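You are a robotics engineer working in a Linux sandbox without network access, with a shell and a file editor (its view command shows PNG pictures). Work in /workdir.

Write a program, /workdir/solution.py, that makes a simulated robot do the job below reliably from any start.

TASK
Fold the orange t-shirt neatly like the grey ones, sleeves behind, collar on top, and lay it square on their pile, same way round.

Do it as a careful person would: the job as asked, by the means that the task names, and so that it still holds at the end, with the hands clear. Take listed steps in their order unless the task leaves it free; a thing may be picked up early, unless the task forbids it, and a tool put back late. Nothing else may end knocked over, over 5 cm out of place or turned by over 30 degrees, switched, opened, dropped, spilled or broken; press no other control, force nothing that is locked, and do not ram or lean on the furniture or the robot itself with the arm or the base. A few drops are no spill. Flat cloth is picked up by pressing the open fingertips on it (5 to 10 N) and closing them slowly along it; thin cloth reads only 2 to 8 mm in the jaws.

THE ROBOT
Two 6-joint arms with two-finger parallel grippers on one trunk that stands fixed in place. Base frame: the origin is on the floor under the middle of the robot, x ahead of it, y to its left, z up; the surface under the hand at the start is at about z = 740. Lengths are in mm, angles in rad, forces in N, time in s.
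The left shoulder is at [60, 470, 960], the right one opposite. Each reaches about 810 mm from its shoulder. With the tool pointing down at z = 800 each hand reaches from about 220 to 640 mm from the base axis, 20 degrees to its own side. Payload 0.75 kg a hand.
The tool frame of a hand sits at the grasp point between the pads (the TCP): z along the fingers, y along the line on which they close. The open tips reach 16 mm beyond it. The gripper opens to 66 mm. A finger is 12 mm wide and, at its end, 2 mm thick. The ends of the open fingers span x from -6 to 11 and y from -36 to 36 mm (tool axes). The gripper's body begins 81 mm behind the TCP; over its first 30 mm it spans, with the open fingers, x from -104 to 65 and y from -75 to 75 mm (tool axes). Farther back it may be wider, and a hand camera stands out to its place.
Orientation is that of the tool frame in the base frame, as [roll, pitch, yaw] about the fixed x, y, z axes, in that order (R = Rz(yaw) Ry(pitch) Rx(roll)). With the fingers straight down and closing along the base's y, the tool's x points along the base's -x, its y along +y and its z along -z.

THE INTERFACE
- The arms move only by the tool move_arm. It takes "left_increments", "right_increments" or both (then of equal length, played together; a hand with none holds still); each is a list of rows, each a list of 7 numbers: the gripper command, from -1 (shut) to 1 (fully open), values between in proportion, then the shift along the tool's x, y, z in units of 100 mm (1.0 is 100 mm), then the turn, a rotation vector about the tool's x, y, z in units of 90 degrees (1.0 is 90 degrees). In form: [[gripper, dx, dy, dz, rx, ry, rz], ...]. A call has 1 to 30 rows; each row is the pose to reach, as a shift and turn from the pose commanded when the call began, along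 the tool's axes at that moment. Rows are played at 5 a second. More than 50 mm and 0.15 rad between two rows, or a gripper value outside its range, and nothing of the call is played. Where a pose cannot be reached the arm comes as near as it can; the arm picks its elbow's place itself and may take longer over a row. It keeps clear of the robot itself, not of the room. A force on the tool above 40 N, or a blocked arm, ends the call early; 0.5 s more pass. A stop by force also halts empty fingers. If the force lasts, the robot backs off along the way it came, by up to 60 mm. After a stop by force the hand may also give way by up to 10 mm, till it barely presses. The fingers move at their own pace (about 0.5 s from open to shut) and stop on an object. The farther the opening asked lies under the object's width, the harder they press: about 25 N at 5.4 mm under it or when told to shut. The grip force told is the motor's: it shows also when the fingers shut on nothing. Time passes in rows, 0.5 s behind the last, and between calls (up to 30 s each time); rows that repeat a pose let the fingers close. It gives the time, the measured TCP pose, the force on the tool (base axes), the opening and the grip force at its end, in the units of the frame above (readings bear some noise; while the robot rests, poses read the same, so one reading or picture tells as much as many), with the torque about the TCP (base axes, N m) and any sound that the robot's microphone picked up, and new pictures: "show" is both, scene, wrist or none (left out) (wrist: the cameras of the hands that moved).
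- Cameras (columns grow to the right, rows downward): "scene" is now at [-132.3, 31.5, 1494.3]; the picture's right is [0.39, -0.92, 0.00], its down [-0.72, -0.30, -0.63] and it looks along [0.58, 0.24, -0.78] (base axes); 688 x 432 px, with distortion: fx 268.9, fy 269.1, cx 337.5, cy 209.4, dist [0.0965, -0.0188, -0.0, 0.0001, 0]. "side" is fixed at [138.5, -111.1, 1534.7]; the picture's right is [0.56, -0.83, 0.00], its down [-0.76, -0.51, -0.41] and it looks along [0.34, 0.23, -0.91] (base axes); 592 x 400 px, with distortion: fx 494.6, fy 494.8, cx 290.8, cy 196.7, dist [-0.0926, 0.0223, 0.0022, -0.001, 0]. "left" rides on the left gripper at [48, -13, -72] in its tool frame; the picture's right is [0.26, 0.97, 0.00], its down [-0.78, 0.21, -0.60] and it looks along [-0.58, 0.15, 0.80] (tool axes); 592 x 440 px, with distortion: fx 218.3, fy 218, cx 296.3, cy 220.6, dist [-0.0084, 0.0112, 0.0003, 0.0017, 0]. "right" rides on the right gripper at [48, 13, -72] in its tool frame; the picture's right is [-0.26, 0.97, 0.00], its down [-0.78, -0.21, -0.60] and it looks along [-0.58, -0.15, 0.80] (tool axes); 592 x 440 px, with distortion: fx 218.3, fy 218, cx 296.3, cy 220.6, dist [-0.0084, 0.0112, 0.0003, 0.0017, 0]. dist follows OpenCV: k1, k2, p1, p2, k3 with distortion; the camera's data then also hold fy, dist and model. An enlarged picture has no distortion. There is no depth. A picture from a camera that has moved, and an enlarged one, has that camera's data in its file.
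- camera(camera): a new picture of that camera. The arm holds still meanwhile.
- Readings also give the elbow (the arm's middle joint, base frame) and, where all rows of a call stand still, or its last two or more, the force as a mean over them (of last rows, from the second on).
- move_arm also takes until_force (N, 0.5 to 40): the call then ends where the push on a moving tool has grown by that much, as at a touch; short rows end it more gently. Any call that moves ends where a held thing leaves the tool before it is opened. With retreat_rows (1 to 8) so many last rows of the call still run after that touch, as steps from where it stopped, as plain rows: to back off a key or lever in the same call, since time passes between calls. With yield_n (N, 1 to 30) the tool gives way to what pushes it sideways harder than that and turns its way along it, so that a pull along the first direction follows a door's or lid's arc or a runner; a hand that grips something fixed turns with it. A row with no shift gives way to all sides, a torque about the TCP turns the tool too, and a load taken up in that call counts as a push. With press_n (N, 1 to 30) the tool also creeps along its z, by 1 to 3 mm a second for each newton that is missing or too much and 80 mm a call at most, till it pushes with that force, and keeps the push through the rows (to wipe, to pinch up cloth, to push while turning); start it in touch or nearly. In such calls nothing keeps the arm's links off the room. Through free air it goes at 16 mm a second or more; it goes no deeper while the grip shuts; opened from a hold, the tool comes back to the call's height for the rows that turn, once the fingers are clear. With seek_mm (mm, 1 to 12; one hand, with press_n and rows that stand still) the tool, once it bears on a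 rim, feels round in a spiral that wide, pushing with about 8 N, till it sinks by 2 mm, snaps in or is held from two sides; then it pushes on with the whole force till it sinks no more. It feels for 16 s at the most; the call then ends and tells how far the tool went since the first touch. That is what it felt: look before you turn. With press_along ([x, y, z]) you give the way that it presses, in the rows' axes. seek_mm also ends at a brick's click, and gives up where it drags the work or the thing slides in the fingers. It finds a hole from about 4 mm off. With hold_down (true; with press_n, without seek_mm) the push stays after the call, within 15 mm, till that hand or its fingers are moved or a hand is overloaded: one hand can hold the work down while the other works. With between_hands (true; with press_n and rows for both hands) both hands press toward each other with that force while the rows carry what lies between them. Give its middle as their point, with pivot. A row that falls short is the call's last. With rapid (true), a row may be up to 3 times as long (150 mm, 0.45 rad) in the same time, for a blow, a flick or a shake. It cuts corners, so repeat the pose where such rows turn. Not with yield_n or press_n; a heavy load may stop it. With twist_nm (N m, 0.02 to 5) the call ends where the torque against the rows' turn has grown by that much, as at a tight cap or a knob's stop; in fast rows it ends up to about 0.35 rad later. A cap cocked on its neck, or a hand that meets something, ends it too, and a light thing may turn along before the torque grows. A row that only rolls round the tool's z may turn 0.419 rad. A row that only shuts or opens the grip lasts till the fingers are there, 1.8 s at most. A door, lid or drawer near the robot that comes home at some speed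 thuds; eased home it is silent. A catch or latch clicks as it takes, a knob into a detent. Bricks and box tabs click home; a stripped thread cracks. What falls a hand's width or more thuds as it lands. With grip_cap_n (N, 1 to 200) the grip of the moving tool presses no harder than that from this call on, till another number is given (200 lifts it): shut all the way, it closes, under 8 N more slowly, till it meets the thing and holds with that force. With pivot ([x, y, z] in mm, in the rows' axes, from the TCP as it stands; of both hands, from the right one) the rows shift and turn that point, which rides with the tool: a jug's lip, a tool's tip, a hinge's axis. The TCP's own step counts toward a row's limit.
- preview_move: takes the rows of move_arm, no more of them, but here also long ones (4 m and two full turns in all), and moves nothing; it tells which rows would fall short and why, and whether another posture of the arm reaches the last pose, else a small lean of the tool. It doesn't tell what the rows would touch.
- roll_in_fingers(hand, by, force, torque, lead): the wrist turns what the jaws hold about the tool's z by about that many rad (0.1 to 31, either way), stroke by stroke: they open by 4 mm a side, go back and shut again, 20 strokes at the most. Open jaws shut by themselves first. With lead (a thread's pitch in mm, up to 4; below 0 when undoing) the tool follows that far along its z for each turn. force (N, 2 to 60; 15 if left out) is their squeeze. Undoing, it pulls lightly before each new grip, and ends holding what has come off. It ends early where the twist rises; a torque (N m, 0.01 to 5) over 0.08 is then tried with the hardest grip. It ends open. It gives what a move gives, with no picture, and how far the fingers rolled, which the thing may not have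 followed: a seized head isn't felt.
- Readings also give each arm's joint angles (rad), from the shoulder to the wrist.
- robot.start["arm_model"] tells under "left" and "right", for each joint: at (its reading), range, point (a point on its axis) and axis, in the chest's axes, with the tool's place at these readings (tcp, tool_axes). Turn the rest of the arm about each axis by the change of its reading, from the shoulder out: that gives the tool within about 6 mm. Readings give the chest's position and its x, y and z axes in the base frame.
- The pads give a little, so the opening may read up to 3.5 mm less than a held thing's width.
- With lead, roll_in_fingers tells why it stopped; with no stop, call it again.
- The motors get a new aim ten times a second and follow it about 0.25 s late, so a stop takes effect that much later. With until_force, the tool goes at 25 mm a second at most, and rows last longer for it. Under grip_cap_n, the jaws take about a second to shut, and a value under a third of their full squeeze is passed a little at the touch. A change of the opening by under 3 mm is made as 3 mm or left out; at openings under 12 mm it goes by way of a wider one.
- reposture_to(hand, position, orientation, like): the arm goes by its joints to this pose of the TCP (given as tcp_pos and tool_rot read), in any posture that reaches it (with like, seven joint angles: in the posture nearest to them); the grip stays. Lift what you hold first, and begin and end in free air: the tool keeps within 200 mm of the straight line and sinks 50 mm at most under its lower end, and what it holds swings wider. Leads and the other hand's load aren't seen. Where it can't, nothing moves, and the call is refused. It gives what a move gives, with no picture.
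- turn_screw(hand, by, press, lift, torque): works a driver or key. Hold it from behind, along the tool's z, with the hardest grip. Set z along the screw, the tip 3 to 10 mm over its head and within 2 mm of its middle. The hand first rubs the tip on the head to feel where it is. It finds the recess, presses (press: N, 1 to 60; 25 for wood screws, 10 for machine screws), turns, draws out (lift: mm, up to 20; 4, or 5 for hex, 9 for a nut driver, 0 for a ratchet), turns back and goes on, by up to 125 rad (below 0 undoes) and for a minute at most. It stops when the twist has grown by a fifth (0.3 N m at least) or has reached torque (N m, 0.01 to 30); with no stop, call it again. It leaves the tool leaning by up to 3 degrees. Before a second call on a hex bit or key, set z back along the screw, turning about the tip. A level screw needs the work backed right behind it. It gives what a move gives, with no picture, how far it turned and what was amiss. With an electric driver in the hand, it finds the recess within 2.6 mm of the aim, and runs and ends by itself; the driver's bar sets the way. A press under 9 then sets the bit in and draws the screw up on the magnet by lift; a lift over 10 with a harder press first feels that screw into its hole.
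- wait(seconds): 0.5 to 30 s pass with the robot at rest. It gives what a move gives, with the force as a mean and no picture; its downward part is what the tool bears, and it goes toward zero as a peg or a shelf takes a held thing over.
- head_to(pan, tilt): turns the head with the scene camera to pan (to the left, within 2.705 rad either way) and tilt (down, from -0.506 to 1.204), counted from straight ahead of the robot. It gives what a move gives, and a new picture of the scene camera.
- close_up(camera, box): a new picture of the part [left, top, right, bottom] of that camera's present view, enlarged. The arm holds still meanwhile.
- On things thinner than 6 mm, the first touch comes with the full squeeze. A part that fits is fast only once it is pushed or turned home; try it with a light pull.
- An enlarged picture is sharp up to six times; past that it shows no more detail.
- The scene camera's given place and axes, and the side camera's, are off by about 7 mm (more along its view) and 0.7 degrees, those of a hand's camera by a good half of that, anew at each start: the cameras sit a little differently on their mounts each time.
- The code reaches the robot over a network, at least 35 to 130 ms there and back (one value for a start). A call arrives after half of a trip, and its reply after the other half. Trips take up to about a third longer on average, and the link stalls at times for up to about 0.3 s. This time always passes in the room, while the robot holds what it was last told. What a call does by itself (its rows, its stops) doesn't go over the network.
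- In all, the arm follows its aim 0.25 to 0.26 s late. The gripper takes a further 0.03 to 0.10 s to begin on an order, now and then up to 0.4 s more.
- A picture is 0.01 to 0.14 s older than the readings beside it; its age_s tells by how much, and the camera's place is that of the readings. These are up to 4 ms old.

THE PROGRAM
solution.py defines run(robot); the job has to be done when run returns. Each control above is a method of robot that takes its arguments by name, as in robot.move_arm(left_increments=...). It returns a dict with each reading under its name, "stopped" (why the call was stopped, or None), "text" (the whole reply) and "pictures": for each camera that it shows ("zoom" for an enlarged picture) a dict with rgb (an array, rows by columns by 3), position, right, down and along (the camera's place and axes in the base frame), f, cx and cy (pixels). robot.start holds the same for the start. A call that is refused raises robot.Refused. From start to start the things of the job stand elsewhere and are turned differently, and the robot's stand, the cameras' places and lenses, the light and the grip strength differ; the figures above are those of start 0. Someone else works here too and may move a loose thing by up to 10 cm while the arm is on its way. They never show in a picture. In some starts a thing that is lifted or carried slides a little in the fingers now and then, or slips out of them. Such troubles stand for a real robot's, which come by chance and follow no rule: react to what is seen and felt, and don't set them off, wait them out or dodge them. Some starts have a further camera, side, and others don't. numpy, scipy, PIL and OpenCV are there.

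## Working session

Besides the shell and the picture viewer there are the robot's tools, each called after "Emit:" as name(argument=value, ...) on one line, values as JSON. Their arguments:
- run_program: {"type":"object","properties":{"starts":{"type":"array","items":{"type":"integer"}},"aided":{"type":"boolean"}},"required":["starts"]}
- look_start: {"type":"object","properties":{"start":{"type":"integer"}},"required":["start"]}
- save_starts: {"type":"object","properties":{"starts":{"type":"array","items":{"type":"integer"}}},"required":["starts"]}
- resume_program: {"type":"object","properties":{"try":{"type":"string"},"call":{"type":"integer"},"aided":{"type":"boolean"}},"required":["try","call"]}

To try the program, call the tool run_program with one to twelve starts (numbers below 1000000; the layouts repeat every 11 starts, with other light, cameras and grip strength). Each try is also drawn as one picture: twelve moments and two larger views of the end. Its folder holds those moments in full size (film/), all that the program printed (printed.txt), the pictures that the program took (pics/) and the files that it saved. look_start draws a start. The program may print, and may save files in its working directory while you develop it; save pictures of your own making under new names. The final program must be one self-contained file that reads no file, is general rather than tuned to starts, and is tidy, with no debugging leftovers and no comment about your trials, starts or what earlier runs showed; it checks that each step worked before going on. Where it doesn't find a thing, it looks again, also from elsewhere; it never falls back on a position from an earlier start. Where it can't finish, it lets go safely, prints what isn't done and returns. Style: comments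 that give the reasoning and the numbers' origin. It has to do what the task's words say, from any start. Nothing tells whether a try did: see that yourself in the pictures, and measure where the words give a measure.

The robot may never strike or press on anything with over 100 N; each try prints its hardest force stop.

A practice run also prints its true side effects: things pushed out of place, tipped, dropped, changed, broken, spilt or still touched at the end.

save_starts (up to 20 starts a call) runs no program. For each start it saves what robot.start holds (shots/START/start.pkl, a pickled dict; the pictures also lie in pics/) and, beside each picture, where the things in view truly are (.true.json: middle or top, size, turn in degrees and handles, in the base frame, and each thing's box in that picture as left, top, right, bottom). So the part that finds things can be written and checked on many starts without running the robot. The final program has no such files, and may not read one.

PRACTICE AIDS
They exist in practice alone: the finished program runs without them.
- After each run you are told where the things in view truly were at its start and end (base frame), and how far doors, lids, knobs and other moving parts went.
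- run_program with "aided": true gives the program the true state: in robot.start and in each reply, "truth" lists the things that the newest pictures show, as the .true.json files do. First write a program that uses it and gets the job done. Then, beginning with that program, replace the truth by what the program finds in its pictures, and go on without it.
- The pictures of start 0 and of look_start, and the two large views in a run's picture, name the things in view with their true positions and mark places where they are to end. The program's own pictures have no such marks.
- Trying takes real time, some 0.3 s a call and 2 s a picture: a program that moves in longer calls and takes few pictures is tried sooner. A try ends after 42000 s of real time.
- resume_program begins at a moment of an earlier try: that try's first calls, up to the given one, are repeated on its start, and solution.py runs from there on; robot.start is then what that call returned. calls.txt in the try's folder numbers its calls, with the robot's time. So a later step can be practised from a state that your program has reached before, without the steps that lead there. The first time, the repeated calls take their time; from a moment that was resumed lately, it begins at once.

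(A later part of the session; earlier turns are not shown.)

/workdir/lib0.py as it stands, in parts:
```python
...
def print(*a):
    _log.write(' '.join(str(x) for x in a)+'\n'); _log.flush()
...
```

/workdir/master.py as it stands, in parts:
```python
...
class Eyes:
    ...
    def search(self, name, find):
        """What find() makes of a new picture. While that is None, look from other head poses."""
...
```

```bash
cd /workdir; sed -n 740,1138p master.py
```

```text
        to_camera = np.array(eyes.pic['position']) - frame(SHIRT_LENGTH / 2 * scale, 0)
        eyes.along = to_camera * (1 / scale - 1)
        self.shirt = frame

    def lies_ready(self):
        self.shirt = fit_pattern(self.look(3), self.shirt)[0]
        # The far hand has to reach across to the hem, so begin with the side nearer the middle.
        self.first = 1 if self.shirt(170, 0)[1] < 0 else -1
        note('shirt', self.shirt, 1, self.first)  #DBG
        # The deck ends at x = 180, and a leaning gripper's body needs about 95 in front of it.
        return self.hem_distance() > 274

    def hem_distance(self):
        return self.shirt(0, self.first * HEM_CORNER[1])[0]

    def slide(self):
        """Press near both shoulders and go ahead: cloth stays flat when it is pulled."""
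        arms, shirt = self.arms, self.shirt
        travel = shirt.u * max(25, 292 - self.hem_distance())
        spots = {}
        for hand, side in SIDE.items():
            # From the shoulder outward and back, till the whole way lies in the fingertips' reach.
            for u, v in ((362, 128), (355, 160), (345, 190), (325, 215), (290, 195), (250, 140),
                         (200, 140)):
                start = shirt(u, side * v)
                if np.linalg.norm(flat(start + travel - SHOULDER[hand])) < 705:
                    break
            turn = in_reach(hand, [start + travel, start], pointing(bearing(hand, start)), spare=12)
            spots[hand] = Spot(start, turn, 50)
        self.hands.press_on(spots, 6)
        self.shirt = Frame(shirt.origin + travel, shirt.heading)
        trailing = 5 * shirt.u
        arms.move({hand: [Way(arms.at(hand) + travel + trailing), Way()] for hand in SIDE}, step=12)
        arms.rise(SIDE)

    # Step 2: the sides

    def side_is_folded(self, side):
        outline = self.look(3)
        box = fit_box(outline, self.shirt.heading)
        note('across', np.ptp(box.frame.local(outline)[:, 1]))  #DBG
        # With both sides in, nothing is left to fit the pattern to. One open hem corner would
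        # make the strip 260 wide.
        if np.ptp(box.frame.local(outline)[:, 1]) < 245:
            return True
        self.shirt, _, share = fit_pattern(outline, self.shirt, side=-self.first)
        note('shirt', self.shirt, share, 'out', (self.shirt.local(outline)[:, 1] * side).max())  #DBG
        if share < 0.4:
            raise GiveUp('the shirt no longer lies flat')
        # A folded side ends about 95 from the middle line, an open hem corner at 166.
        return (self.shirt.local(outline)[:, 1] * side).max() < 140

    def corner(self, near, out):
        """A corner of the pattern, moved out or in to where the cloth really ends."""
        beside = self.eyes.outline - near[:2]
        beside = beside[np.linalg.norm(beside, axis=1) < 45]
        return near + out * ((beside @ out[:2]).max() + 2) if len(beside) else near

    def fold_side(self, side):
        """One hand takes the hem corner and one the cuff; both carry them over the fold line."""
        arms, shirt = self.arms, self.shirt
        cuff, hem = ('left', 'right')[::side]
        corners = {hem: HEM_CORNER, cuff: CUFF_CORNER}
        # The jaws close along each corner's diagonal, which the arms can reach by leaning.
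        yaw = {hem: side * 50, cuff: -side * 19}
        depth = {hem: 37, cuff: 36}  # of a corner; a smaller tuft pulls out or stays crumpled
        grips = {}
        for hand in SIDE:
            heading = shirt.heading + yaw[hand]
            out = unit(heading + side * 90)
            edge = self.corner(shirt(corners[hand][0], side * corners[hand][1]), out)
            turn = in_reach(hand, [edge, edge - 45 * out], pointing(heading), heading, spare=10)
            grips[hand] = Grip(edge, out, turn, depth[hand])
        held = self.hands.pinch(grips)

        # First drag the shirt toward the held side. That pulls it taut, and brings the ends of
        # both arcs to the middle of the table, where both hands reach.
        drift = np.mean([offset for _, offset in held.values()], 0)
        goal = Frame(np.array([281, side * 48, 0]) - drift, side * 6)
        # The fold line is half the pile's width from the middle, less the roll of the fold at the
        # hem and plus what the sleeve pulls in. Each corner is let go just over the layers under
        # it, and its finger is drawn out inward. The hem hand leans inward to lay its corner flat.
        fold = {hem: PILE_WIDTH / 2 - 3.5, cuff: PILE_WIDTH / 2 + 4.5}
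        height = {hem: 24, cuff: 17 if side == self.first else 23}
        sweep, lean = {hem: 14, cuff: 24}, {hem: 45, cuff: 0}
        drag, arc = {}, {}
        for hand, (point, offset) in held.items():
            u, v = shirt.local(point)
            radius = side * v - fold[hand]
            toward = side * 80 if hand == hem else None
            start = goal(u, v, 18) + offset
            end = goal(u, v - side * (2 * radius + sweep[hand]), height[hand]) + offset
            heading = goal.heading + yaw[hand]
            first = in_reach(hand, start, pointing(heading), toward)
            last = in_reach(hand, end, pointing(heading, lean[hand], side * 80), toward)
            drag[hand], arc[hand] = [Way(start, first)], []
            # An arc of 0.8 of the full height keeps the flap slack, so the body is not lifted.
            for k in range(1, 13):
                angle = np.pi * k / 12
                z = 18 + (height[hand] - 18) * k / 12 + 0.8 * radius * np.sin(angle)
                point = goal(u, v - side * radius * (1 - np.cos(angle)), z) + offset
                arc[hand].append(Way(point, blend(first, last, k / 10)))
        self.shirt = goal
        self.hands.carry(drag, step=18)
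        self.hands.carry(arc, step=35, or_back=True)
        inward = -side * goal.v
        # The cuff's last leg points toward the hem, the way that the sleeve runs.
        arms.release({hem: [inward * sweep[hem] / 2] * 2,
                      cuff: [inward * sweep[cuff], (inward - goal.u) * 22]})

    # Step 3: the turn

    def is_turned(self):
        self.strip = fit_box(self.look(6), self.shirt.heading)
        note('strip', self.strip)  #DBG
        frame = self.strip.frame
        collar = frame(self.strip.length / 2, 0)
        # Within these bounds both hands reach the shoulders, and the deck is clear of them.
        return abs(abs(frame.heading) - 180) < 33 and 255 < collar[0] < 350 and abs(collar[1]) < 100

    def turn_strip(self):
        """Press on both ends of the strip and walk them round each other."""
        arms, strip = self.arms, self.strip.frame
        way = -self.first  # the hand that folded the last sleeve draws the collar end toward itself
        # 5 degrees short of a half turn, and off the middle: the hem hand's reach ends there.
        goal = Frame((497, -way * 44), way * 175)
        angle = goal.heading - strip.heading
        legs = int(np.ceil(abs(angle) / 30))
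        # One hand presses on both sleeves. The other presses on the flap that leads in the turn,
        # so that the table cannot strip it open.
        places = {hand: (130, 0) if side == way else (-110, -way * 50)
                  for hand, side in SIDE.items()}

        def lying(share):
            # The sideways move is timed so that the swinging ends keep off the pile.
            late = np.clip(2.5 * share - (1.5 if way < 0 else 0.2), 0, 1) if legs > 2 else share
            origin = strip.origin + (goal.origin - strip.origin) * [share, late, 0]
            return Frame(origin, strip.heading + angle * share)

        def pose(hand, share):
            frame, (u, v) = lying(share), places[hand]
            point = frame(u + np.sign(u) * 3 * min(1, 6 * share), v)  # 3 outward keep it taut
            # The tips turn with the cloth, else they would wind it up.
            yaw = bearing(hand, strip.origin) + angle * (share - 0.5)
            turn = pointing(yaw, 15, bearing(hand, frame.origin))
            return point, in_reach(hand, point - up(8), turn, spare=8)

        force = 9
        self.hands.press_on({hand: Spot(*pose(hand, 0), 0) for hand in SIDE}, force, thick=12)
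        for leg in range(legs):
            ways = {}
            for hand in SIDE:
                point, turn = pose(hand, leg / legs)
                trimmed = arms.at(hand) - point - up(lowest(turn, 0))
                poses = [pose(hand, (leg + k / 4) / legs) for k in range(1, 5)]
                ways[hand] = [Way(point + trimmed + up(lowest(turn, 0)), turn)
                              for point, turn in poses] + [Way(rows=2)]
            self.shirt = lying((leg + 1) / legs)
            arms.move(ways, step=22)
            if leg < legs - 1:
                arms.trim(SIDE, force, rounds=2)  # the arms sag differently in each posture
        arms.rise(SIDE)

    # Step 4: in half

    def is_halved(self):
        self.packet = fit_box(self.look(12), 0)
        note('packet', self.packet)  #DBG
        if self.packet.length > (SHIRT_LENGTH + PILE_LENGTH) / 2:
            return False
        # Twice the task's tolerance, since the outline of a thick packet is a rough measure.
        wrong = max(abs(self.packet.length - PILE_LENGTH), abs(self.packet.width - PILE_WIDTH))
        if wrong > 2 * SIZE_TOLERANCE:
            raise GiveUp('the folded shirt is not of the size of the grey ones')
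        return True

    def fold_over(self):
        """Lift the strip by its shoulders, and lay them down on its hem."""
        arms, eyes, hands = self.arms, self.eyes, self.hands
        outline = eyes.find(eyes.pic, 6)
        box = fit_box(outline, 0)
        if box.length < SHIRT_LENGTH - 60 or box.width > PILE_WIDTH + 2 * SIZE_TOLERANCE:
            raise GiveUp('the shirt no longer lies as a strip')
        # The strip's axis runs through the middles of the two ends that are to meet.
        at, inset = box.frame.local(outline), np.arange(40, 110, 8)
        shoulders = np.median(spans(at, 1, inset - box.length / 2), axis=0)
        skirt = np.median(spans(at, 1, box.length / 2 - inset), axis=0)
        between = box.length - 2 * inset.mean()
        heading = box.frame.heading + np.degrees((skirt.mean() - shoulders.mean()) / between)
        middle = box.frame(-between / 2, shoulders.mean())
        strip = Frame(middle - inset.mean() * unit(heading), heading)  # from the collar to the hem
        note('axis', strip, round(np.ptp(shoulders)), round(np.ptp(skirt)))  #DBG

        # 19 inside the edges and 42 deep, a pinch takes in the folded sleeve too. Both hands lean
        # by 28 with their bodies outward, and keep 136 apart at least, so that their cameras clear.
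        half = np.clip(np.ptp(shoulders) / 2 - 19, 68, 84)

        def hand_turn(hand, tilt):
            yaw = strip.heading - SIDE[hand] * 90
            return tilted(pointing(yaw, 28, yaw), tilt, strip.heading + 180)

        grips = {}
        for hand, side in SIDE.items():
            edge = strip(12, side * half)  # the shoulder lies 12 behind the collar's points
            turn = in_reach(hand, edge, hand_turn(hand, -5), heading - side * 90, spare=10)
            grips[hand] = Grip(edge, -strip.u, turn, 42)
        held = {hand: (*strip.local(point), offset)
                for hand, (point, offset) in hands.pinch(grips, thick=8).items()}
        grasp = np.mean([u for u, _, _ in held.values()])

        def both(*stations):
            """Stations are (along, height, tilt, over); over goes from -1 to 1 as the end flips.

            The hands move apart a little, or the collar would sag and pucker between them.
            """
            return {hand: [Way(strip(along - (u - grasp) * over,
                                     v + SIDE[hand] * SPREAD * (2 + over) / 3, height) + offset,
                               hand_turn(hand, tilt))
                           for along, height, tilt, over in stations] + [Way()]
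                    for hand, (u, v, offset) in held.items()}

        # Lifting draws the strip nearer, so that the fold ends where both hands reach. They go as
        # far back as the deck allows, and as high as half the shirt is long.
        back = (240 + 0.6 * half * abs(strip.u[1]) - strip.origin[0]) / strip.u[0]
        hands.carry(both((grasp - 12, 55, -5, -1), ((grasp + back) / 2 - 10, 137.5, 0, -1),
                         (back, 220, 0, -1)), step=22, or_back=True)

        # Aim anew at the hem as it lies now. The hand on the head camera's side of the axis may
        # hide its edge of the strip, so go by the other edge.
        at = strip.local(eyes.search('the hem', lambda pic: eyes.find(pic, 6)))
        ends = spans(at, 0, range(-40, 41, 10))
        if not len(ends):
            raise Interrupted('the hem is not where the lift should have left it')
        hem = np.median(ends[:, 1])
        free = -1 if strip.local(eyes.pic['position'])[1] > 0 else 1
        edges = (free * spans(at, 1, hem - inset)).max(1)
        aside = np.clip(free * (np.median(edges) - np.ptp(skirt) / 2), -25, 25) if len(edges) else 0
        note('lifted', strip); note('   hem', round(hem), round(aside), free, np.median(spans(at, 1, hem - inset), axis=0), 'grasp', round(grasp))  #DBG
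        heading = strip.heading + np.degrees(np.arctan2(aside, hem - inset.mean() - back))
        strip = Frame(strip(back, 0) - back * unit(heading), heading)

        # Come down, then roll the fold ahead at a height of 80: low enough to keep the sleeves in,
        # high enough not to rub the lower half. The collar ends a little beyond the hem, because
        # the upper half slips back when the packet is drawn onto the pile.
        stop = hem - grasp + OVER
        hands.carry(both((back + 5, 110, 0, 0), (back + 51, 80, 0, 0), (stop - 45, 80, TF / 2, 1),
                         (stop, 30, TF, 1)), step=24)
        self.debug('pulled')  #DBG
        arms.release({hand: [strip.u * SWF / 2] * 2 for hand in SIDE}, opening=26)

    # Step 5: behind the pile

    def is_behind_pile(self):
        eyes = self.eyes

        def pile_beside_shirt(pic):
            return None if eyes.find(pic, 12) is None else fit_pile(eyes.corrected(pic))

        self.arms.park()
        self.pile = eyes.search('the pile, or the shirt beside it,', pile_beside_shirt)
        self.hands.pile, self.packet = self.pile, fit_box(eyes.outline, 0)
        u, v = self.pile.local(self.packet.frame.origin)
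        note('shifted', self.packet, 'pile', self.pile, round(u), round(v))  #DBG
        # A finger has to fit between them. The long pull brings the packet into line by itself.
        return (PILE_LENGTH + 35 < u < PILE_LENGTH + 120 and abs(v) < 40
                and abs(self.packet.frame.heading - self.pile.heading) < 25)

    def shift(self):
        """Press the open fingertips on the packet's middle and slide it, turning it on the way."""
        arms, packet, pile = self.arms, self.packet.frame, self.pile
        behind, beside = PILE_LENGTH + 61, PILE_WIDTH + 26
        u, v = pile.local(packet.origin)
        path = [pile(behind, 0)]
        if v < -beside and u < behind - 30:  # the straight way would brush the pile's corner
            path.insert(0, pile(behind - 15, -beside))
        yaw = bearing('left', (packet.origin + path[0]) / 2)
        turn = in_reach('left', [packet.origin] + path, pointing(yaw), yaw, spare=12)
        force = 5
        self.hands.press_on({'left': Spot(packet.origin, turn, WIDE_OPEN)}, force, thick=16)
        touched = packet.local(arms.measured('left')[0])
        for k, point in enumerate(path, 1):
            angle = (pile.heading - packet.heading) * k / len(path)
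            travel = flat(Frame(point, packet.heading + angle)(*touched) - arms.measured('left')[0])
            arms.move({'left': [Way(arms.at('left') + travel, spin(angle) * turn), Way(rows=2)]},
                      step=14)
            if k < len(path):
                arms.trim(['left'], force, rounds=2)
        arms.rise(['left'])

    # Step 6: onto the pile

    def is_on_pile(self):
        if self.pile is None:
            return False
        self.packet = fit_box(self.look(PILE_HEIGHT + 12), 0)
        note('placed', self.packet, self.pile.local(self.packet.frame.origin), self.packet.frame.heading - self.pile.heading)  #DBG
        return np.abs(self.pile.local(self.packet.frame.origin)).max() < SIZE_TOLERANCE + 10

    def put_on_pile(self):
        # After a slip the packet may lie partly on the pile. Sliding it back under pressure would
        # drag the grey shirts along, so it is taken again where it is.
        if self.pile:
            u, v = self.pile.local(self.packet.frame.origin)
            if u < PILE_LENGTH - 15 and abs(v) < PILE_WIDTH / 2:
                return self.draw_onto(PILE_HEIGHT)
        self.until('bring the shirt behind the pile', self.is_behind_pile, self.shift)
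        return self.draw_onto(0)

    def draw_onto(self, level):
        """Pinch the middle of the fold, which lies at this level, and draw it over the pile."""
        frame, pile = self.packet.frame, self.pile
        # A small tuft makes small creases. The hand's camera faces away from the table's edge.
        grip = Grip(frame(-self.packet.length / 2, 0, level), -frame.u,
                    pointing(frame.heading - 90, 10, frame.heading), DY)
        point, offset = self.hands.pinch({'left': grip}, force=7, thick=18, only=frame.u,
                                         ease=4)['left']
        u, v = frame.local(point)
        note('   pinched at', u + self.packet.length / 2, v)  #DBG

        def way(along, height, tilt):
            # The stretched arm trails about 5 to the right of its aim.
            return Way(pile(along, v + 5, PILE_HEIGHT + height) + offset,
                       pointing(pile.heading - 90, tilt, pile.heading))

        # The corners hang some 40 under the pinch and the arm sags, so at 58 they just clear the
        # pile's rim. The way then comes down in a quarter ellipse. It ends 19 beyond the pinched
        # point's place, since the tuft unrolls by that much under the pull.
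        rim, high, low, end = PILE_LENGTH / 2 - 10, HY, 18, u - 19
        path = [Way(point + offset - 15 * pile.u + up(55))]
        if level:
            rim = pile.local(point)[0] - 15
        else:
            path += [way(rim + 45, high, 15), way(rim, high, 15)]
        self.hands.carry({'left': path}, step=15)
        path = [way(rim + (end - rim) * np.sin(a), low + (high - low) * np.cos(a),
                    15 - 20 * np.sin(a)) for a in np.radians([18, 36, 54, 72, 90])]
        self.hands.carry({'left': path}, step=15)
        self.arms.release({'left': [-pile.u * SWY]}, opening=32)

    # Step 7: smooth

    def smooth(self):
        """Set the fingertips lightly on the shirt and spread them: in the middle, then each side.

        The creases fan out from the pinch. The two fingers push opposite ways, so they pull the
        creases open without shifting the shirt or the pile.
        """
        arms, pile = self.arms, self.pile
        middle = Frame(self.packet.frame(0, -3), pile.heading)  # seen aslant, it seems farther left
        turn = pointing(pile.heading)
        # (along, from, to, height): six layers are about 20 thick, so at 9 the touch is light. At
        # the sides the inner finger nearly stays, and the outer one ends 15 inside the edge.
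        for u, start, end, height in STROKES:
            a, b = (middle(u, v, PILE_HEIGHT + height) for v in (start, end))
            arms.move({'left': [Way(a + up(70), turn, 20), Way(a + up(15), rows=2), Way(a, rows=2),
                                Way(rows=2)]})
            if arms.push('left') > 7:
                arms.trim(['left'], 4, rounds=2)
            b = b + arms.at('left') - a
            arms.move({'left': [Way(b, None, WIDE_OPEN, 5), Way(), Way(b + up(70), rows=3)]})

    def inspect(self):
        """Measure the shirt against the pile under it, and say how it lies."""
        box = fit_box(self.look(PILE_HEIGHT + 12), 0)
        note('final', box, self.pile.local(box.frame.origin), box.frame.heading - self.pile.heading)  #DBG
        # Seen aslant, the shirt's flank adds about 10 to its width, on the left.
        corners = self.pile.local([box.frame(u * box.length / 2, v)
                                   for u in (-1, 1) for v in (-box.width / 2, box.width / 2 - 10)])
        beyond = np.abs(corners) - [PILE_LENGTH / 2, PILE_WIDTH / 2]
        measure = (f'{box.length:.0f} x {box.width - 10:.0f} mm, turned by '
                   f'{box.frame.heading - self.pile.heading:.0f} degrees, its corners from '
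                   f'{beyond.min():.0f} to {beyond.max():.0f} mm beyond the edges of the pile')
        if beyond.max() > OVERHANG_TOLERANCE or beyond.min() < -SIZE_TOLERANCE:
            raise GiveUp(f'the folded shirt is on the pile, but not square on it: {measure}')
        print(f'Done. The folded shirt lies on the pile: {measure}.')


SPREAD, OVER, TF, SWF, DY, HY, SWY = 7, 17, 14, 36, 30, 58, 22  #PAR
STROKES = ((-35, 0, 0, 6), (-15, -33, -49, 9), (-15, 33, 49, 9))  #PAR
VARS = {}  #DBG
RES = {}  #DBG
def run(robot):
    _v = VARS.get(robot.start['pictures'].get('scene', {}).get('f'), RES.get('v', {})); globals().update(_v); note(_v)  #DBG
    job = Job(robot)
    if robot.start['t'] > 20:  #DBG
        eyes = job.eyes; eyes.orange = RES['orange']; eyes.aside = np.array(RES['aside']); x, y, h, scale = RES['shirt']  #DBG
        eyes.along = (np.array(eyes.whole['position']) - Frame((x, y), h)(225 * scale, 0)) * (1 / scale - 1)  #DBG
        job.arms.aim = dict(PARKED); exec(RES['from']); return  #DBG
    try:
        job.do()
    except (GiveUp, Interrupted, robot.Refused) as reason:
        print(f'Not done: {reason}.')
        note('GIVEUP', reason)  #DBG
        try:
            job.arms.let_go()
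            job.arms.park()
        except (Interrupted, robot.Refused) as trouble:
            print(f'The hands could not be taken clear: {trouble}.')
    job.debug('end', ['side'])  #DBG
```

```bash
cd /workdir; cat res.py; cat rv.py; cat slv.py; cat fin.py; cat m7.py; ls runs | tail -30; sed -n 1,70p runs/032_start205/log.txt | cut -c1-170
```

```text
"""res.py TRY from 'dict' : writes solution.py for a resume"""
import sys,re
t,fr,v=sys.argv[1:4]
L=open(f'runs/{t}/log.txt').read().split('\n')
g=lambda p:[l for l in L if l.startswith(p)]
m=re.search(r'F\((-?\d+),(-?\d+),(-?[\d.]+)\) ([\d.]+)',g('shirt')[0])
R=dict(v=eval('dict('+v+')'),orange=float(g('colours')[0].split()[-1]),shirt=[float(a) for a in m.groups()],
       aside=[float(a) for a in re.findall(r'-?[\d.]+',g('aside')[-2])]); R['from']=fr
s=open('v7.py').read(); s=re.sub(r'(?m)^RES = .*$','RES = '+repr(R),s); s=re.sub(r'(?m)^VARS = .*$','VARS = {}',s); open('solution.py','w').write(s)
"""rv.py runs... : last zoom of each, cropped round the pile, with true corners"""
import sys,re
from util import *
ims=[]
for r in sys.argv[1:]:
  for d in sorted(glob.glob(f'runs/{r}*')):
    L=open(d+'/log.txt').read()
    T=[[eval(l[l.index('{'):]) for l in b.split('\n') if l.startswith('TRUTH')] for b in L.split('ZOOM')]
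    G=[t for b in T for t in b if 'own_corners' not in t]; o=[t for b in T for t in b if 'own_corners' in t][-1]
    g=max(G[-2:],key=lambda t:t['centre'][2]); g0=max(G[:2],key=lambda t:t['centre'][2])
    a=np.radians(g['yaw']+90); R=np.array([[np.cos(a),np.sin(a)],[-np.sin(a),np.cos(a)]])
    loc=lambda p:((np.array(p)[...,:2]-g['centre'][:2])@R.T).round().astype(int)
    c=loc(o['corners']); c=c[np.lexsort((c[:,1]>0,c[:,0]>0))]
    v=[l for l in L.split('\n')[:2] if l.startswith('{') and len(l)>2]
    print(d[5:],c.tolist(),'neck',loc(o['neck']).tolist(),'top',round(o['top_z']-782),'pile moved',round(np.linalg.norm(np.array(g['centre'])-g0['centre'])),''.join(v)[:110])
    p=loadpic(sorted(glob.glob(d+'/pics/*_zoom.png'))[-1]); x,y=g['centre'][:2]
    a=topdown(p,z=800,x0=x-140,x1=x+150,y0=y-140,y1=y+135,s=1.6,grid=False)
    ims.append(lab(np.clip(a.astype(float)*215/np.percentile(a,97),0,255).astype(np.uint8),d[5:]))
mont(ims,4,'tmp/a.png')
"""where the cuffs truly are at each look, in the frame of the shirt's axis"""
import sys,re,glob,numpy as np
for d in sorted(sum((glob.glob(f'runs/{r}_start*') for r in sys.argv[1].split(',')),[])):
    B=open(d+'/log.txt').read().split('ZOOM'); out=[]
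    first=[l.split()[-1] for b in B for l in b.split('\n') if l.startswith('shirt') and l.split()[-1] in('1','-1')][-1]
    for b in B:
        T=[eval(l[l.index('{'):]) for l in b.split('\n') if l.startswith('TRUTH o')]
        tag=[k for k in('strip','axis','lifted','pulled','packet') if '\n'+k in b]
        if not T or not tag: continue
        t=T[0]; oc=np.array(t['own_corners']); n=np.array(t['neck'])
        if 'axis' in tag or tag==['strip']:
            c=np.array(t['corners'])[:,:2]; m=c.mean(0); dd=c-m; w=np.linalg.svd(dd)[2][0]; w=w*np.sign((n[:2]-m)@w); v=np.array([-w[1],w[0]])
            out.append(f"{tag[-1][0]}:"+' '.join(f'{(p[:2]-n[:2])@w:4.0f},{(p[:2]-m)@v:3.0f}' for p in oc[2:])+f' n{(n[:2]-m)@v:3.0f}')
        elif tag==['lifted']: out.append('l:'+' '.join(f'{p[0]-n[0]:3.0f},{p[1]-n[1]:4.0f},{p[2]-n[2]:4.0f}' for p in oc[2:]))
        elif tag==['packet']:
            h=np.radians(float(re.search(r'packet F\(.*,(.*)\)',b)[1])); w=np.array([np.cos(h),np.sin(h)]); v=np.array([-w[1],w[0]]); m=np.mean(t['corners'],0)[:2]
            out.append('p:'+' '.join(f'{(p[:2]-m)@w:3.0f},{(p[:2]-m)@v:4.0f}' for p in oc[2:])+f' n{(n[:2]-m)@v:3.0f}')
    print(d[-3:],f'{first:>2}',' | '.join(out))
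"""true end measures of the orange shirt in the top grey's frame"""
import sys,re,glob,numpy as np
for d in sorted(glob.glob(f'runs/{sys.argv[1]}_start*'),key=lambda d:int(d.split('start')[1])):
    L=open(d+'/log.txt').read().split('ZOOM')
    T=[[eval(l[l.index('{'):]) for l in b.split('\n') if l.startswith('TRUTH')] for b in L]
    G=[t for b in T for t in b if 'own_corners' not in t]
    g=max(G[-2:],key=lambda t:t['centre'][2]); o=[t for b in T for t in b if 'own_corners' in t][-1]
    a=np.radians(g['yaw']+90); R=np.array([[np.cos(a),np.sin(a)],[-np.sin(a),np.cos(a)]])
    loc=lambda p:((np.array(p)[...,:2]-g['centre'][:2])@R.T).round().astype(int)
    c=loc(o['corners']); c=c[np.lexsort((c[:,1]>0,c[:,0]>0))]
    print(d.split('start')[1],c.tolist(),'neck',loc(o['neck']).tolist(),'top',round(o['top_z']-782),L[0].split('\n')[0][:70])
"""m7.py RUN starts|all pat:k:z,.. hx,hy cols out [width]: zooms centred on the frame named in the matching log line (or the last one before it)"""
import sys,re
from util import *
def zooms(d):
    L=sorted(glob.glob(d+'/pics/*_zoom.png')); i=-1; out=[]; c=(450,0)
    for l in open(d+'/log.txt'):
        if l.startswith('ZOOM'): i+=1; continue
        if l.startswith('TRUTH'): continue
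        m=re.search(r'F\((-?\d+),(-?\d+),(-?[\d.]+)\)',l)
        if m:
            x,y,h=map(float,m.groups()); k=225 if l.startswith('shirt') else 150 if l.startswith(('axis','laid')) else 0
            c=(x+k*np.cos(np.radians(h)),y+k*np.sin(np.radians(h)))
        if i>=0: out.append((l,L[min(i,len(L)-1)],c))
    return out
if __name__=='__main__':
    run=sys.argv[1]; h=[int(a) for a in sys.argv[4].split(',')]; hx,hy=h[0],h[-1]; cols=int(sys.argv[5]); ims=[]
    s=(int(sys.argv[7]) if len(sys.argv)>7 else 1800)/cols/(2*hy)
    starts=sys.argv[2].split(',') if sys.argv[2]!='all' else sorted([d.split('start')[1] for d in glob.glob(f'runs/{run}_start*')],key=int)
    for r in starts:
        Zs=zooms(f'runs/{run}_start{r}')
        for q in sys.argv[3].split(','):
            pat,k,z=q.split(':'); F=[(f,c) for l,f,c in Zs if re.match(pat,l)]
            try:
                f,(x,y)=F[int(k)]
                a=topdown(loadpic(f),z=float(z),x0=x-hx,x1=x+hx,y0=y-hy,y1=y+hy,s=s,grid=False)
                a=np.clip(a.astype(float)*215/np.percentile(a,97),0,255).astype(np.uint8)
            except IndexError: a=np.zeros((int(2*hx*s),int(2*hy*s),3),np.uint8)
            ims.append(lab(a,r+' '+pat))
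    mont(ims,cols,sys.argv[6])
022_start185
022_start186
022_start187
022_start188
022_start189
022_start190
022_start191
022_start192
022_start193
023_start192
024_start192
025_start192
026_start192
027_start192
028_start192
029_start192
030_start192
031_start192
032_start194
032_start195
032_start196
032_start197
032_start198
032_start199
032_start200
032_start201
032_start202
032_start203
032_start204
032_start205
{}
play       t=3.7 l p=[324.7 539.3 995.2] e=[-5.3 -0.7 -4.8] tilt=1 F=[-4.5 -0.9 -2.5] w=66.1 ff=0.1
play       t=3.7 r p=[ 333.6 -437.4  996.8] e=[ 3.6  2.6 -3.2] tilt=1 F=[5.1 0.3 0.1] w=66.1 ff=0.1
ZOOM
TRUTH orange t-sh {'centre': [418.0, -24.0, 742.0], 'corners': [[189.0, 146.0, 742.0], [184.0, -187.0, 742.0], [529.0, -278.0, 743.0], [537.0, 226.0, 743.0]], 'top_z': 74
TRUTH folded grey {'centre': [342.0, 379.0, 771.0], 'yaw': -87.0}
TRUTH folded grey {'centre': [353.0, 384.0, 750.0], 'yaw': -90.0}
colours 0.17036468 0.49235013 0.35067654
shirt F(186,-17,-0.8) 0.9899049641910453 0.7932379713914174
aside [0. 0. 0.]
ZOOM
TRUTH orange t-sh {'centre': [418.0, -24.0, 742.0], 'corners': [[189.0, 146.0, 742.0], [184.0, -187.0, 742.0], [529.0, -278.0, 743.0], [537.0, 226.0, 743.0]], 'top_z': 74
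TRUTH folded grey {'centre': [342.0, 379.0, 771.0], 'yaw': -87.0}
TRUTH folded grey {'centre': [353.0, 384.0, 750.0], 'yaw': -90.0}
shirt F(183,-17,-0.8) 1 1
play       t=8.1 l p=[542.9 106.  765.2] e=[-4.3 -0.2  1.3] tilt=34 F=[-6.1  3.8  3. ] w=50.9 ff=0.1
play       t=8.1 r p=[ 542.6 -147.9  767.4] e=[-1.   1.8  4.7] tilt=26 F=[-1.5 -0.9  2.2] w=50.9 ff=0.0
ZOOM
TRUTH orange t-sh {'centre': [418.0, -24.0, 742.0], 'corners': [[189.0, 146.0, 742.0], [184.0, -187.0, 742.0], [529.0, -278.0, 743.0], [537.0, 226.0, 743.0]], 'top_z': 74
TRUTH folded grey {'centre': [342.0, 379.0, 771.0], 'yaw': -87.0}
TRUTH folded grey {'centre': [353.0, 384.0, 750.0], 'yaw': -90.0}
   changed 0
play       t=10.4 l p=[551.4  99.8 754.9] e=[ 1.7 -6.6 13.8] tilt=36 F=[-6.3  4.1 11.7] w=50.9 ff=0.0
play       t=10.4 r p=[ 544.8 -147.3  744.7] e=[0.5 3.5 6.8] tilt=27 F=[-4.1 -2.2  5.6] w=50.0 ff=0.4
play       t=11.6 l p=[551.5  99.8 755.1] e=[ 1.8 -6.6 10. ] tilt=36 F=[-2.5  0.9  8.1] w=50.9 ff=0.1
play       t=14.3 l p=[659.1  93.4 756. ] e=[ -1.9 -11.4  10.9] tilt=36 F=[-13.    5.7   7.8] w=51.1 ff=0.4
play       t=14.3 r p=[ 654.1 -142.3  745.3] e=[-1.5 10.   7.4] tilt=27 F=[-10.8  -5.2   5.7] w=50.0 ff=0.0
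play       t=15.7 l p=[625.3 125.7 831.4] e=[ -1.5   0.1 -13.7] tilt=34 F=[10.5 -6.1 -2.4] w=50.9 ff=0.1
play       t=15.7 r p=[ 617.  -167.3  824.1] e=[ -3.2   3.9 -13.8] tilt=25 F=[10.7  5.3 -2. ] w=50.0 ff=0.0
play       t=18.6 l p=[332.7 538.6 993.4] e=[ 2.7 -1.4 -6.6] tilt=2 F=[ 1.6  1.2 -2.6] w=65.0 ff=0.1
play       t=18.6 r p=[ 332.2 -437.5  998.8] e=[ 2.2  2.5 -1.2] tilt=1 F=[4.4 1.2 0.2] w=66.1 ff=0.0
aside [0. 0. 0.]
ZOOM
TRUTH orange t-sh {'centre': [531.0, -26.0, 742.0], 'corners': [[306.0, 145.0, 742.0], [300.0, -188.0, 742.0], [641.0, -275.0, 741.0], [637.0, 221.0, 741.0]], 'top_z': 75
TRUTH folded grey {'centre': [342.0, 379.0, 771.0], 'yaw': -87.0}
TRUTH folded grey {'centre': [353.0, 384.0, 750.0], 'yaw': -90.0}
shirt F(296,-17,-0.3) 1 1
aside [0. 0. 0.]
ZOOM
TRUTH orange t-sh {'centre': [531.0, -26.0, 742.0], 'corners': [[306.0, 145.0, 742.0], [300.0, -188.0, 742.0], [641.0, -275.0, 741.0], [637.0, 221.0, 741.0]], 'top_z': 75
TRUTH folded grey {'centre': [342.0, 379.0, 771.0], 'yaw': -87.0}
TRUTH folded grey {'centre': [353.0, 384.0, 750.0], 'yaw': -90.0}
across 505.93728193524413
shirt F(296,-16,-0.3) 1.0 out 248.07145729322744
play       t=23.2 l p=[631.5 214.7 764.4] e=[-0.4 -3.3  3.3] tilt=14 F=[ 3.  -1.6  2.3] w=50.0 ff=0.1
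play       t=23.2 r p=[311.5 139.4 770. ] e=[ 2.3 -0.3  7.4] tilt=25 F=[-0.2  0.5  2.7] w=50.0 ff=0.0
ZOOM
TRUTH orange t-sh {'centre': [531.0, -26.0, 742.0], 'corners': [[306.0, 145.0, 742.0], [300.0, -188.0, 742.0], [641.0, -275.0, 741.0], [637.0, 221.0, 741.0]], 'top_z': 75
TRUTH folded grey {'centre': [342.0, 379.0, 771.0], 'yaw': -87.0}
TRUTH folded grey {'centre': [353.0, 384.0, 750.0], 'yaw': -90.0}
   changed 0
   offset left 2 -4 0.984 11527
   offset right 0 -12 0.998 12344
play       t=25.1 r p=[309.9 129.  762.7] e=[2.1 1.3 4.6] tilt=25 F=[-1.9 -4.1  2.6] w=50.0 ff=0.0
play       t=26.7 l p=[634.8 213.1 748. ] e=[ 0.6 -2.9 10.9] tilt=14 F=[-9.9  4.9 10.1] w=49.9 ff=0.0
play       t=26.7 r p=[310.8 129.9 742.4] e=[3.  2.1 6.2] tilt=25 F=[-0.5 -1.5  3.5] w=50.0 ff=0.3
play       t=27.8 r p=[311.4 130.5 741.9] e=[3.5 2.7 8.9] tilt=26 F=[-3.2 -7.2  7.5] w=50.0 ff=0.3
   offset left 4 -6 0.985 9927
   miss left [ 1.  -1.1  0. ]
   offset right 2 -13 0.996 10254
   miss right [-0.2 -3.9  0. ]
play       t=30.9 l p=[621.2 190.8 753.3] e=[ -3.7   1.2 -17.7] tilt=12 F=[ 9.8 -4.5 -4.3] w=0.7 ff=32.6
play       t=30.9 r p=[327.7 106.4 750.5] e=[ -1.9  -2.9 -16.5] tilt=24 F=[ 2.2  7.8 -4.2] w=3.1 ff=5.1
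play       t=32.9 l p=[581.1 295.5 744.9] e=[ -2.5  -2.4 -14.1] tilt=1 F=[11.1 -4.1 -4.7] w=0.5 ff=32.8
play       t=32.9 r p=[302.6 188.2 759.5] e=[ 5.5 -2.4  0.5] tilt=34 F=[ -5.7 -12.2   1.4] w=3.1 ff=6.1
play       t=36.0 l p=[605.9  68.3 756.4] e=[-1.6 -1.8 -1.6] tilt=30 F=[-8.8  7.2  4. ] w=0.5 ff=33.0
play       t=36.0 r p=[309.4  90.8 772.2] e=[1.4 4.6 7.2] tilt=46 F=[1.2 0.  1.6] w=3.1 ff=5.4
play       t=39.0 r p=[299.1  25.3 898.4] e=[-1.7  1.8 -7.1] tilt=45 F=[ 3.1  5.3 -3.5] w=21.8 ff=0.0
play       t=39.0 l p=[566.1  41.4 895.5] e=[  4.2  -2.6 -13.5] tilt=30 F=[10.1 -8.9  0.2] w=22.3 ff=0.1
play       t=42.5 l p=[328.4 539.4 996.5] e=[-1.6 -0.6 -3.5] tilt=1 F=[ 2.7  0.4 -0.9] w=66.1 ff=0.1
```

```bash
cd /workdir; cat > cw.py <<'E'
"""cuff and hem pinch widths and what came of the fold"""
import sys,re,glob,numpy as np
for d in sorted(sum((glob.glob(f'runs/{r}_start*') for r in sys.argv[1].split(',')),[]),key=lambda d:(int(d.split('start')[1])%11,d)):
    L=[l for l in open(d+'/log.txt').read().split('\n') if not l.startswith(('TRUTH','ZOOM'))]
    first=int([l.split()[-1] for l in L if l.startswith('shirt') and l.split()[-1] in('1','-1')][-1])
    s=''
    idx=[i for i,l in enumerate(L) if l.startswith('across')]
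    seg=[L[a:b] for a,b in zip(idx,idx[1:]) if any(' t=' in l and 'w=' in l and float(re.search(r'w=([\d.]+)',l)[1])<12 for l in L[a:b])]
    for k,(side,S) in enumerate(zip((first,-first),seg)):
        h='l' if side==1 else 'r'
        P=[l for l in S if re.search(r't=[\d.]+ '+h+' ',l)]
        i=next(i for i,l in enumerate(P) if float(re.search(r'w=([\d.]+)',l)[1])<12)
        F=float(re.search(r'F=\[(.*?)\]',P[i-1])[1].split()[2]); z=float(re.search(r'p=\[(.*?)\]',P[i-1])[1].split()[2]); tl=re.search(r'tilt=(\d+)',P[i-1])[1]
        w=[re.search(r'w=([\d.]+)',l)[1] for l in P[i:i+3]]
        miss=[l for l in S if l.startswith('   miss '+('left' if h=='l' else 'right'))][-1]
        m=np.array([float(a) for a in re.search(r'\[(.*)\]',miss)[1].split()])
        s+=f'| {h} F={F:4.1f} z={z:.0f} t{tl:>2} miss={m[0]:4.0f},{m[1]*side:3.0f} w={w[0]:>4},{w[2]:>4} '
    outs=[round(float(l.split()[-1])) for l in L if ' out ' in l]
    T=[eval(l[l.index('{'):]) for l in open(d+'/log.txt') if l.startswith('TRUTH o')]
    pk=[l for l in L if l.startswith('axis')]
    print(d[5:8],d[-3:],int(d.split('start')[1])%11,s,outs[1:2],pk[0].split()[-2:] if pk else '')
E
python cw.py 021,022,032
```

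```text
022 187 0  [103] ['194', '175']
032 198 0 | r F= 6.6 z=742 t12 miss=  -2, -1 w= 3.0, 3.0 | l F= 7.1 z=744 t16 miss=  -6, -2 w= 2.0, 2.0  [109] ['202', '180']Traceback (most recent call last):
  File "/workdir/cw.py", line 18, in <module>
    outs=[round(float(l.split()[-1])) for l in L if ' out ' in l]
                ~~~~~^^^^^^^^^^^^^^^
ValueError: could not convert string to float: "rad)']"
```

```bash
cd /workdir; sed -i "s/if ' out ' in l\]/if ' out ' in l and l.startswith('shirt')]/; s/idx=\[i for i,l in enumerate(L) if l.startswith('across')\]/idx=[i for i,l in enumerate(L) if l.startswith('across') or l.startswith('shirt') and ' out ' in l or l.startswith('strip')]/" cw.py; python cw.py 020,021,022,032
```

```text
020 176 0 | r F= 6.1 z=742 t11 miss=  -0, -0 w= 3.1, 2.7 | l F= 8.8 z=745 t22 miss=  -6, -1 w= 2.7, 2.7  [116] ['195', '197']
022 187 0 | r F= 8.7 z=742 t12 miss=  -2,  1 w= 3.4, 3.2 | l F= 9.4 z=744 t17 miss=  -3,  0 w= 3.2, 3.2  [103] ['194', '175']
032 198 0 | r F= 6.6 z=742 t12 miss=  -2, -1 w= 3.0, 3.0 | l F= 7.1 z=744 t16 miss=  -6, -2 w= 2.0, 2.0  [109] ['202', '180']
020 177 1 | r F= 7.0 z=748 t22 miss=  -5,  1 w= 3.4, 3.4 | l F= 6.1 z=743 t20 miss=   1,  0 w= 2.8, 2.8  [99] ['181', '188']
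022 188 1 | r F= 7.6 z=748 t24 miss=  -6,  0 w= 2.1, 1.9 | l F= 6.7 z=744 t22 miss=  -1,  2 w= 3.1, 3.0  [100] ['183', '187']
032 199 1 | r F= 7.5 z=748 t23 miss=  -1,  4 w= 1.9, 1.8 | l F= 8.7 z=743 t18 miss=  -1,  1 w= 3.1, 3.1  [110] ['202', '181']
020 178 2 | l F= 9.2 z=741 t13 miss=   2, -1 w= 3.9, 3.9 | r F= 6.1 z=745 t17 miss=  -3,  5 w= 3.1, 3.1  [99] ['191', '176']
022 189 2 | l F= 6.6 z=742 t12 miss=   1,  1 w= 3.1, 3.1 | r F= 7.3 z=745 t19 miss=  -2,  4 w= 3.6, 3.4  [96] ['186', '180']
032 200 2 | l F= 6.9 z=741 t11 miss=   2, -3 w= 2.6, 2.5 | r F= 5.6 z=745 t18 miss=  -2,  4 w= 2.5, 2.4  [98] ['201', '185']
020 179 3 | r F= 7.8 z=742 t13 miss=   0,  2 w= 3.6, 3.6 | l F= 6.6 z=744 t17 miss=  -6,  0 w= 2.9, 2.9  [102] ['189', '169']
022 190 3 | r F= 6.2 z=742 t13 miss=   0,  1 w= 3.5, 3.4 | l F= 6.1 z=744 t22 miss=   2,  3 w= 2.4, 2.4  [100] ['192', '174']
032 201 3 | r F= 5.9 z=743 t13 miss=  -0,  1 w= 3.6, 3.6 | l F= 5.9 z=744 t20 miss=  -0,  2 w= 3.4, 3.4  [105] ['188', '192']
020 180 4 | r F= 7.5 z=744 t16 miss=   0,  2 w= 3.1, 3.1 | l F= 8.4 z=744 t19 miss=   2,  1 w= 2.9, 2.9  [86] ['190', '173']
022 191 4 | r F= 7.3 z=744 t15 miss=   2,  2 w= 2.5, 2.5 | l F= 5.7 z=744 t19 miss=  -6,  2 w= 2.9, 2.9  [101] ['193', '183']
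032 202 4 | r F= 5.9 z=744 t16 miss=  -1,  3 w= 3.4, 3.4 | l F= 9.2 z=744 t20 miss=  -2, -2 w= 2.6, 2.6  [100] ['191', '184']
020 170 5 | r F= 8.0 z=747 t14 miss=  -3,  1 w= 3.4, 3.2 | l F= 6.8 z=743 t18 miss=  -1, -1 w= 3.6, 3.6  [98] ['177', '186']
020 181 5 | r F= 8.5 z=746 t11 miss=  -1,  1 w= 2.7, 2.7 | l F= 6.7 z=743 t21 miss=  -1, -0 w= 2.9, 2.7  [105] ['189', '199']
022 192 5 | r F= 9.2 z=747 t15 miss=  -5,  4 w= 3.2, 3.2 | l F= 7.1 z=743 t17 miss=  -3, -2 w= 2.8, 2.4  [97] ['192', '187']
032 203 5 | r F= 8.0 z=747 t13 miss=  -5,  2 w= 3.4, 3.1 | l F= 7.8 z=743 t21 miss=  -2,  0 w= 3.1, 3.1  [109] ['184', '204']
020 171 6 | r F= 7.2 z=743 t18 miss=  -3,  0 w= 3.1, 3.1 | l F= 8.6 z=747 t21 miss=  -3, -1 w= 2.6, 2.6  [105] ['207', '190']
022 182 6 | r F= 7.4 z=744 t18 miss=  -0,  1 w= 3.7, 3.7 | l F= 8.2 z=746 t17 miss=  -6,  1 w= 3.4, 3.3  [246] ['173', '166']
022 193 6 | r F= 7.4 z=743 t16 miss=  -5,  1 w= 3.2, 3.2 | l F= 8.9 z=746 t17 miss=  -1,  0 w= 3.1, 3.1  [94] ['187', '165']
032 204 6 | r F= 6.6 z=744 t17 miss=  -1, -1 w= 2.3, 2.3 | l F= 7.9 z=746 t21 miss=  -2,  0 w= 2.7, 2.7  [106] ['201', '186']
020 172 7 | l F=10.2 z=748 t14 miss=  -6,  2 w= 2.6, 2.6 | r F= 7.1 z=744 t16 miss=  -1,  1 w= 3.9, 3.9  [93] ['173', '190']
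022 183 7 | l F=10.3 z=747 t12 miss=  -4,  1 w= 2.0, 2.0 | r F= 7.3 z=744 t20 miss=  -4,  4 w= 3.1, 3.1  [112] ['181', '196']
032 194 7 | l F= 8.2 z=748 t13 miss=  -7,  1 w= 2.3, 2.3 | r F= 6.7 z=744 t20 miss=  -0,  3 w= 3.4, 3.4  [106] ['188', '196']
032 205 7 | l F=10.1 z=748 t14 miss=   1, -1 w= 0.7, 0.5 | r F= 6.4 z=744 t15 miss=  -4,  1 w= 3.4, 3.2  [123] ['201', '186']
020 173 8 | l F= 6.7 z=744 t14 miss=  -4,  1 w= 2.7, 2.7 | r F= 8.2 z=747 t20 miss=   0, -0 w= 2.7, 2.3  [103] ['189', '193']
022 184 8 | l F= 6.5 z=745 t18 miss=  -1, -3 w= 2.8, 2.8 | r F= 9.5 z=748 t23 miss=  -6,  0 w= 1.8, 1.8  [99] ['178', '182']
032 195 8 | l F= 5.8 z=744 t18 miss=   1,  2 w= 3.4, 3.4 | r F= 8.8 z=748 t22 miss=   1,  2 w= 2.1, 2.1  [97] ['189', '190']
020 174 9 | r F= 5.5 z=744 t21 miss=  -0,  2 w= 1.7, 1.7 | l F= 6.8 z=746 t19 miss=  -3,  2 w= 2.7, 2.6  [251] ['188', '185']
022 185 9 | r F= 6.8 z=744 t24 miss=   3,  2 w= 3.4, 3.4 | l F= 5.9 z=746 t22 miss=  -0,  1 w= 3.4, 3.0  [97] ['180', '180']
032 196 9 | r F= 6.2 z=745 t23 miss=  -5,  5 w= 3.7, 3.4 | l F= 7.1 z=746 t22 miss=  -2,  1 w= 3.7, 3.4  [91] ['179', '180']
020 175 10 | l F= 5.9 z=745 t14 miss=  -3,  1 w= 2.5, 2.5 | r F= 6.0 z=742 t19 miss=  -2,  2 w= 2.8, 2.5  [112] ['202', '187']
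022 186 10 | l F= 8.1 z=745 t12 miss=  -4,  0 w= 2.1, 2.1 | r F= 7.9 z=742 t20 miss=  -2,  3 w= 2.7, 2.5  [97] ['180', '186']
032 197 10 | l F= 7.0 z=745 t14 miss=  -3,  1 w= 3.8, 3.5 | r F= 6.3 z=742 t18 miss=  -2,  0 w= 3.5, 3.2  [98] ['189', '182']
```

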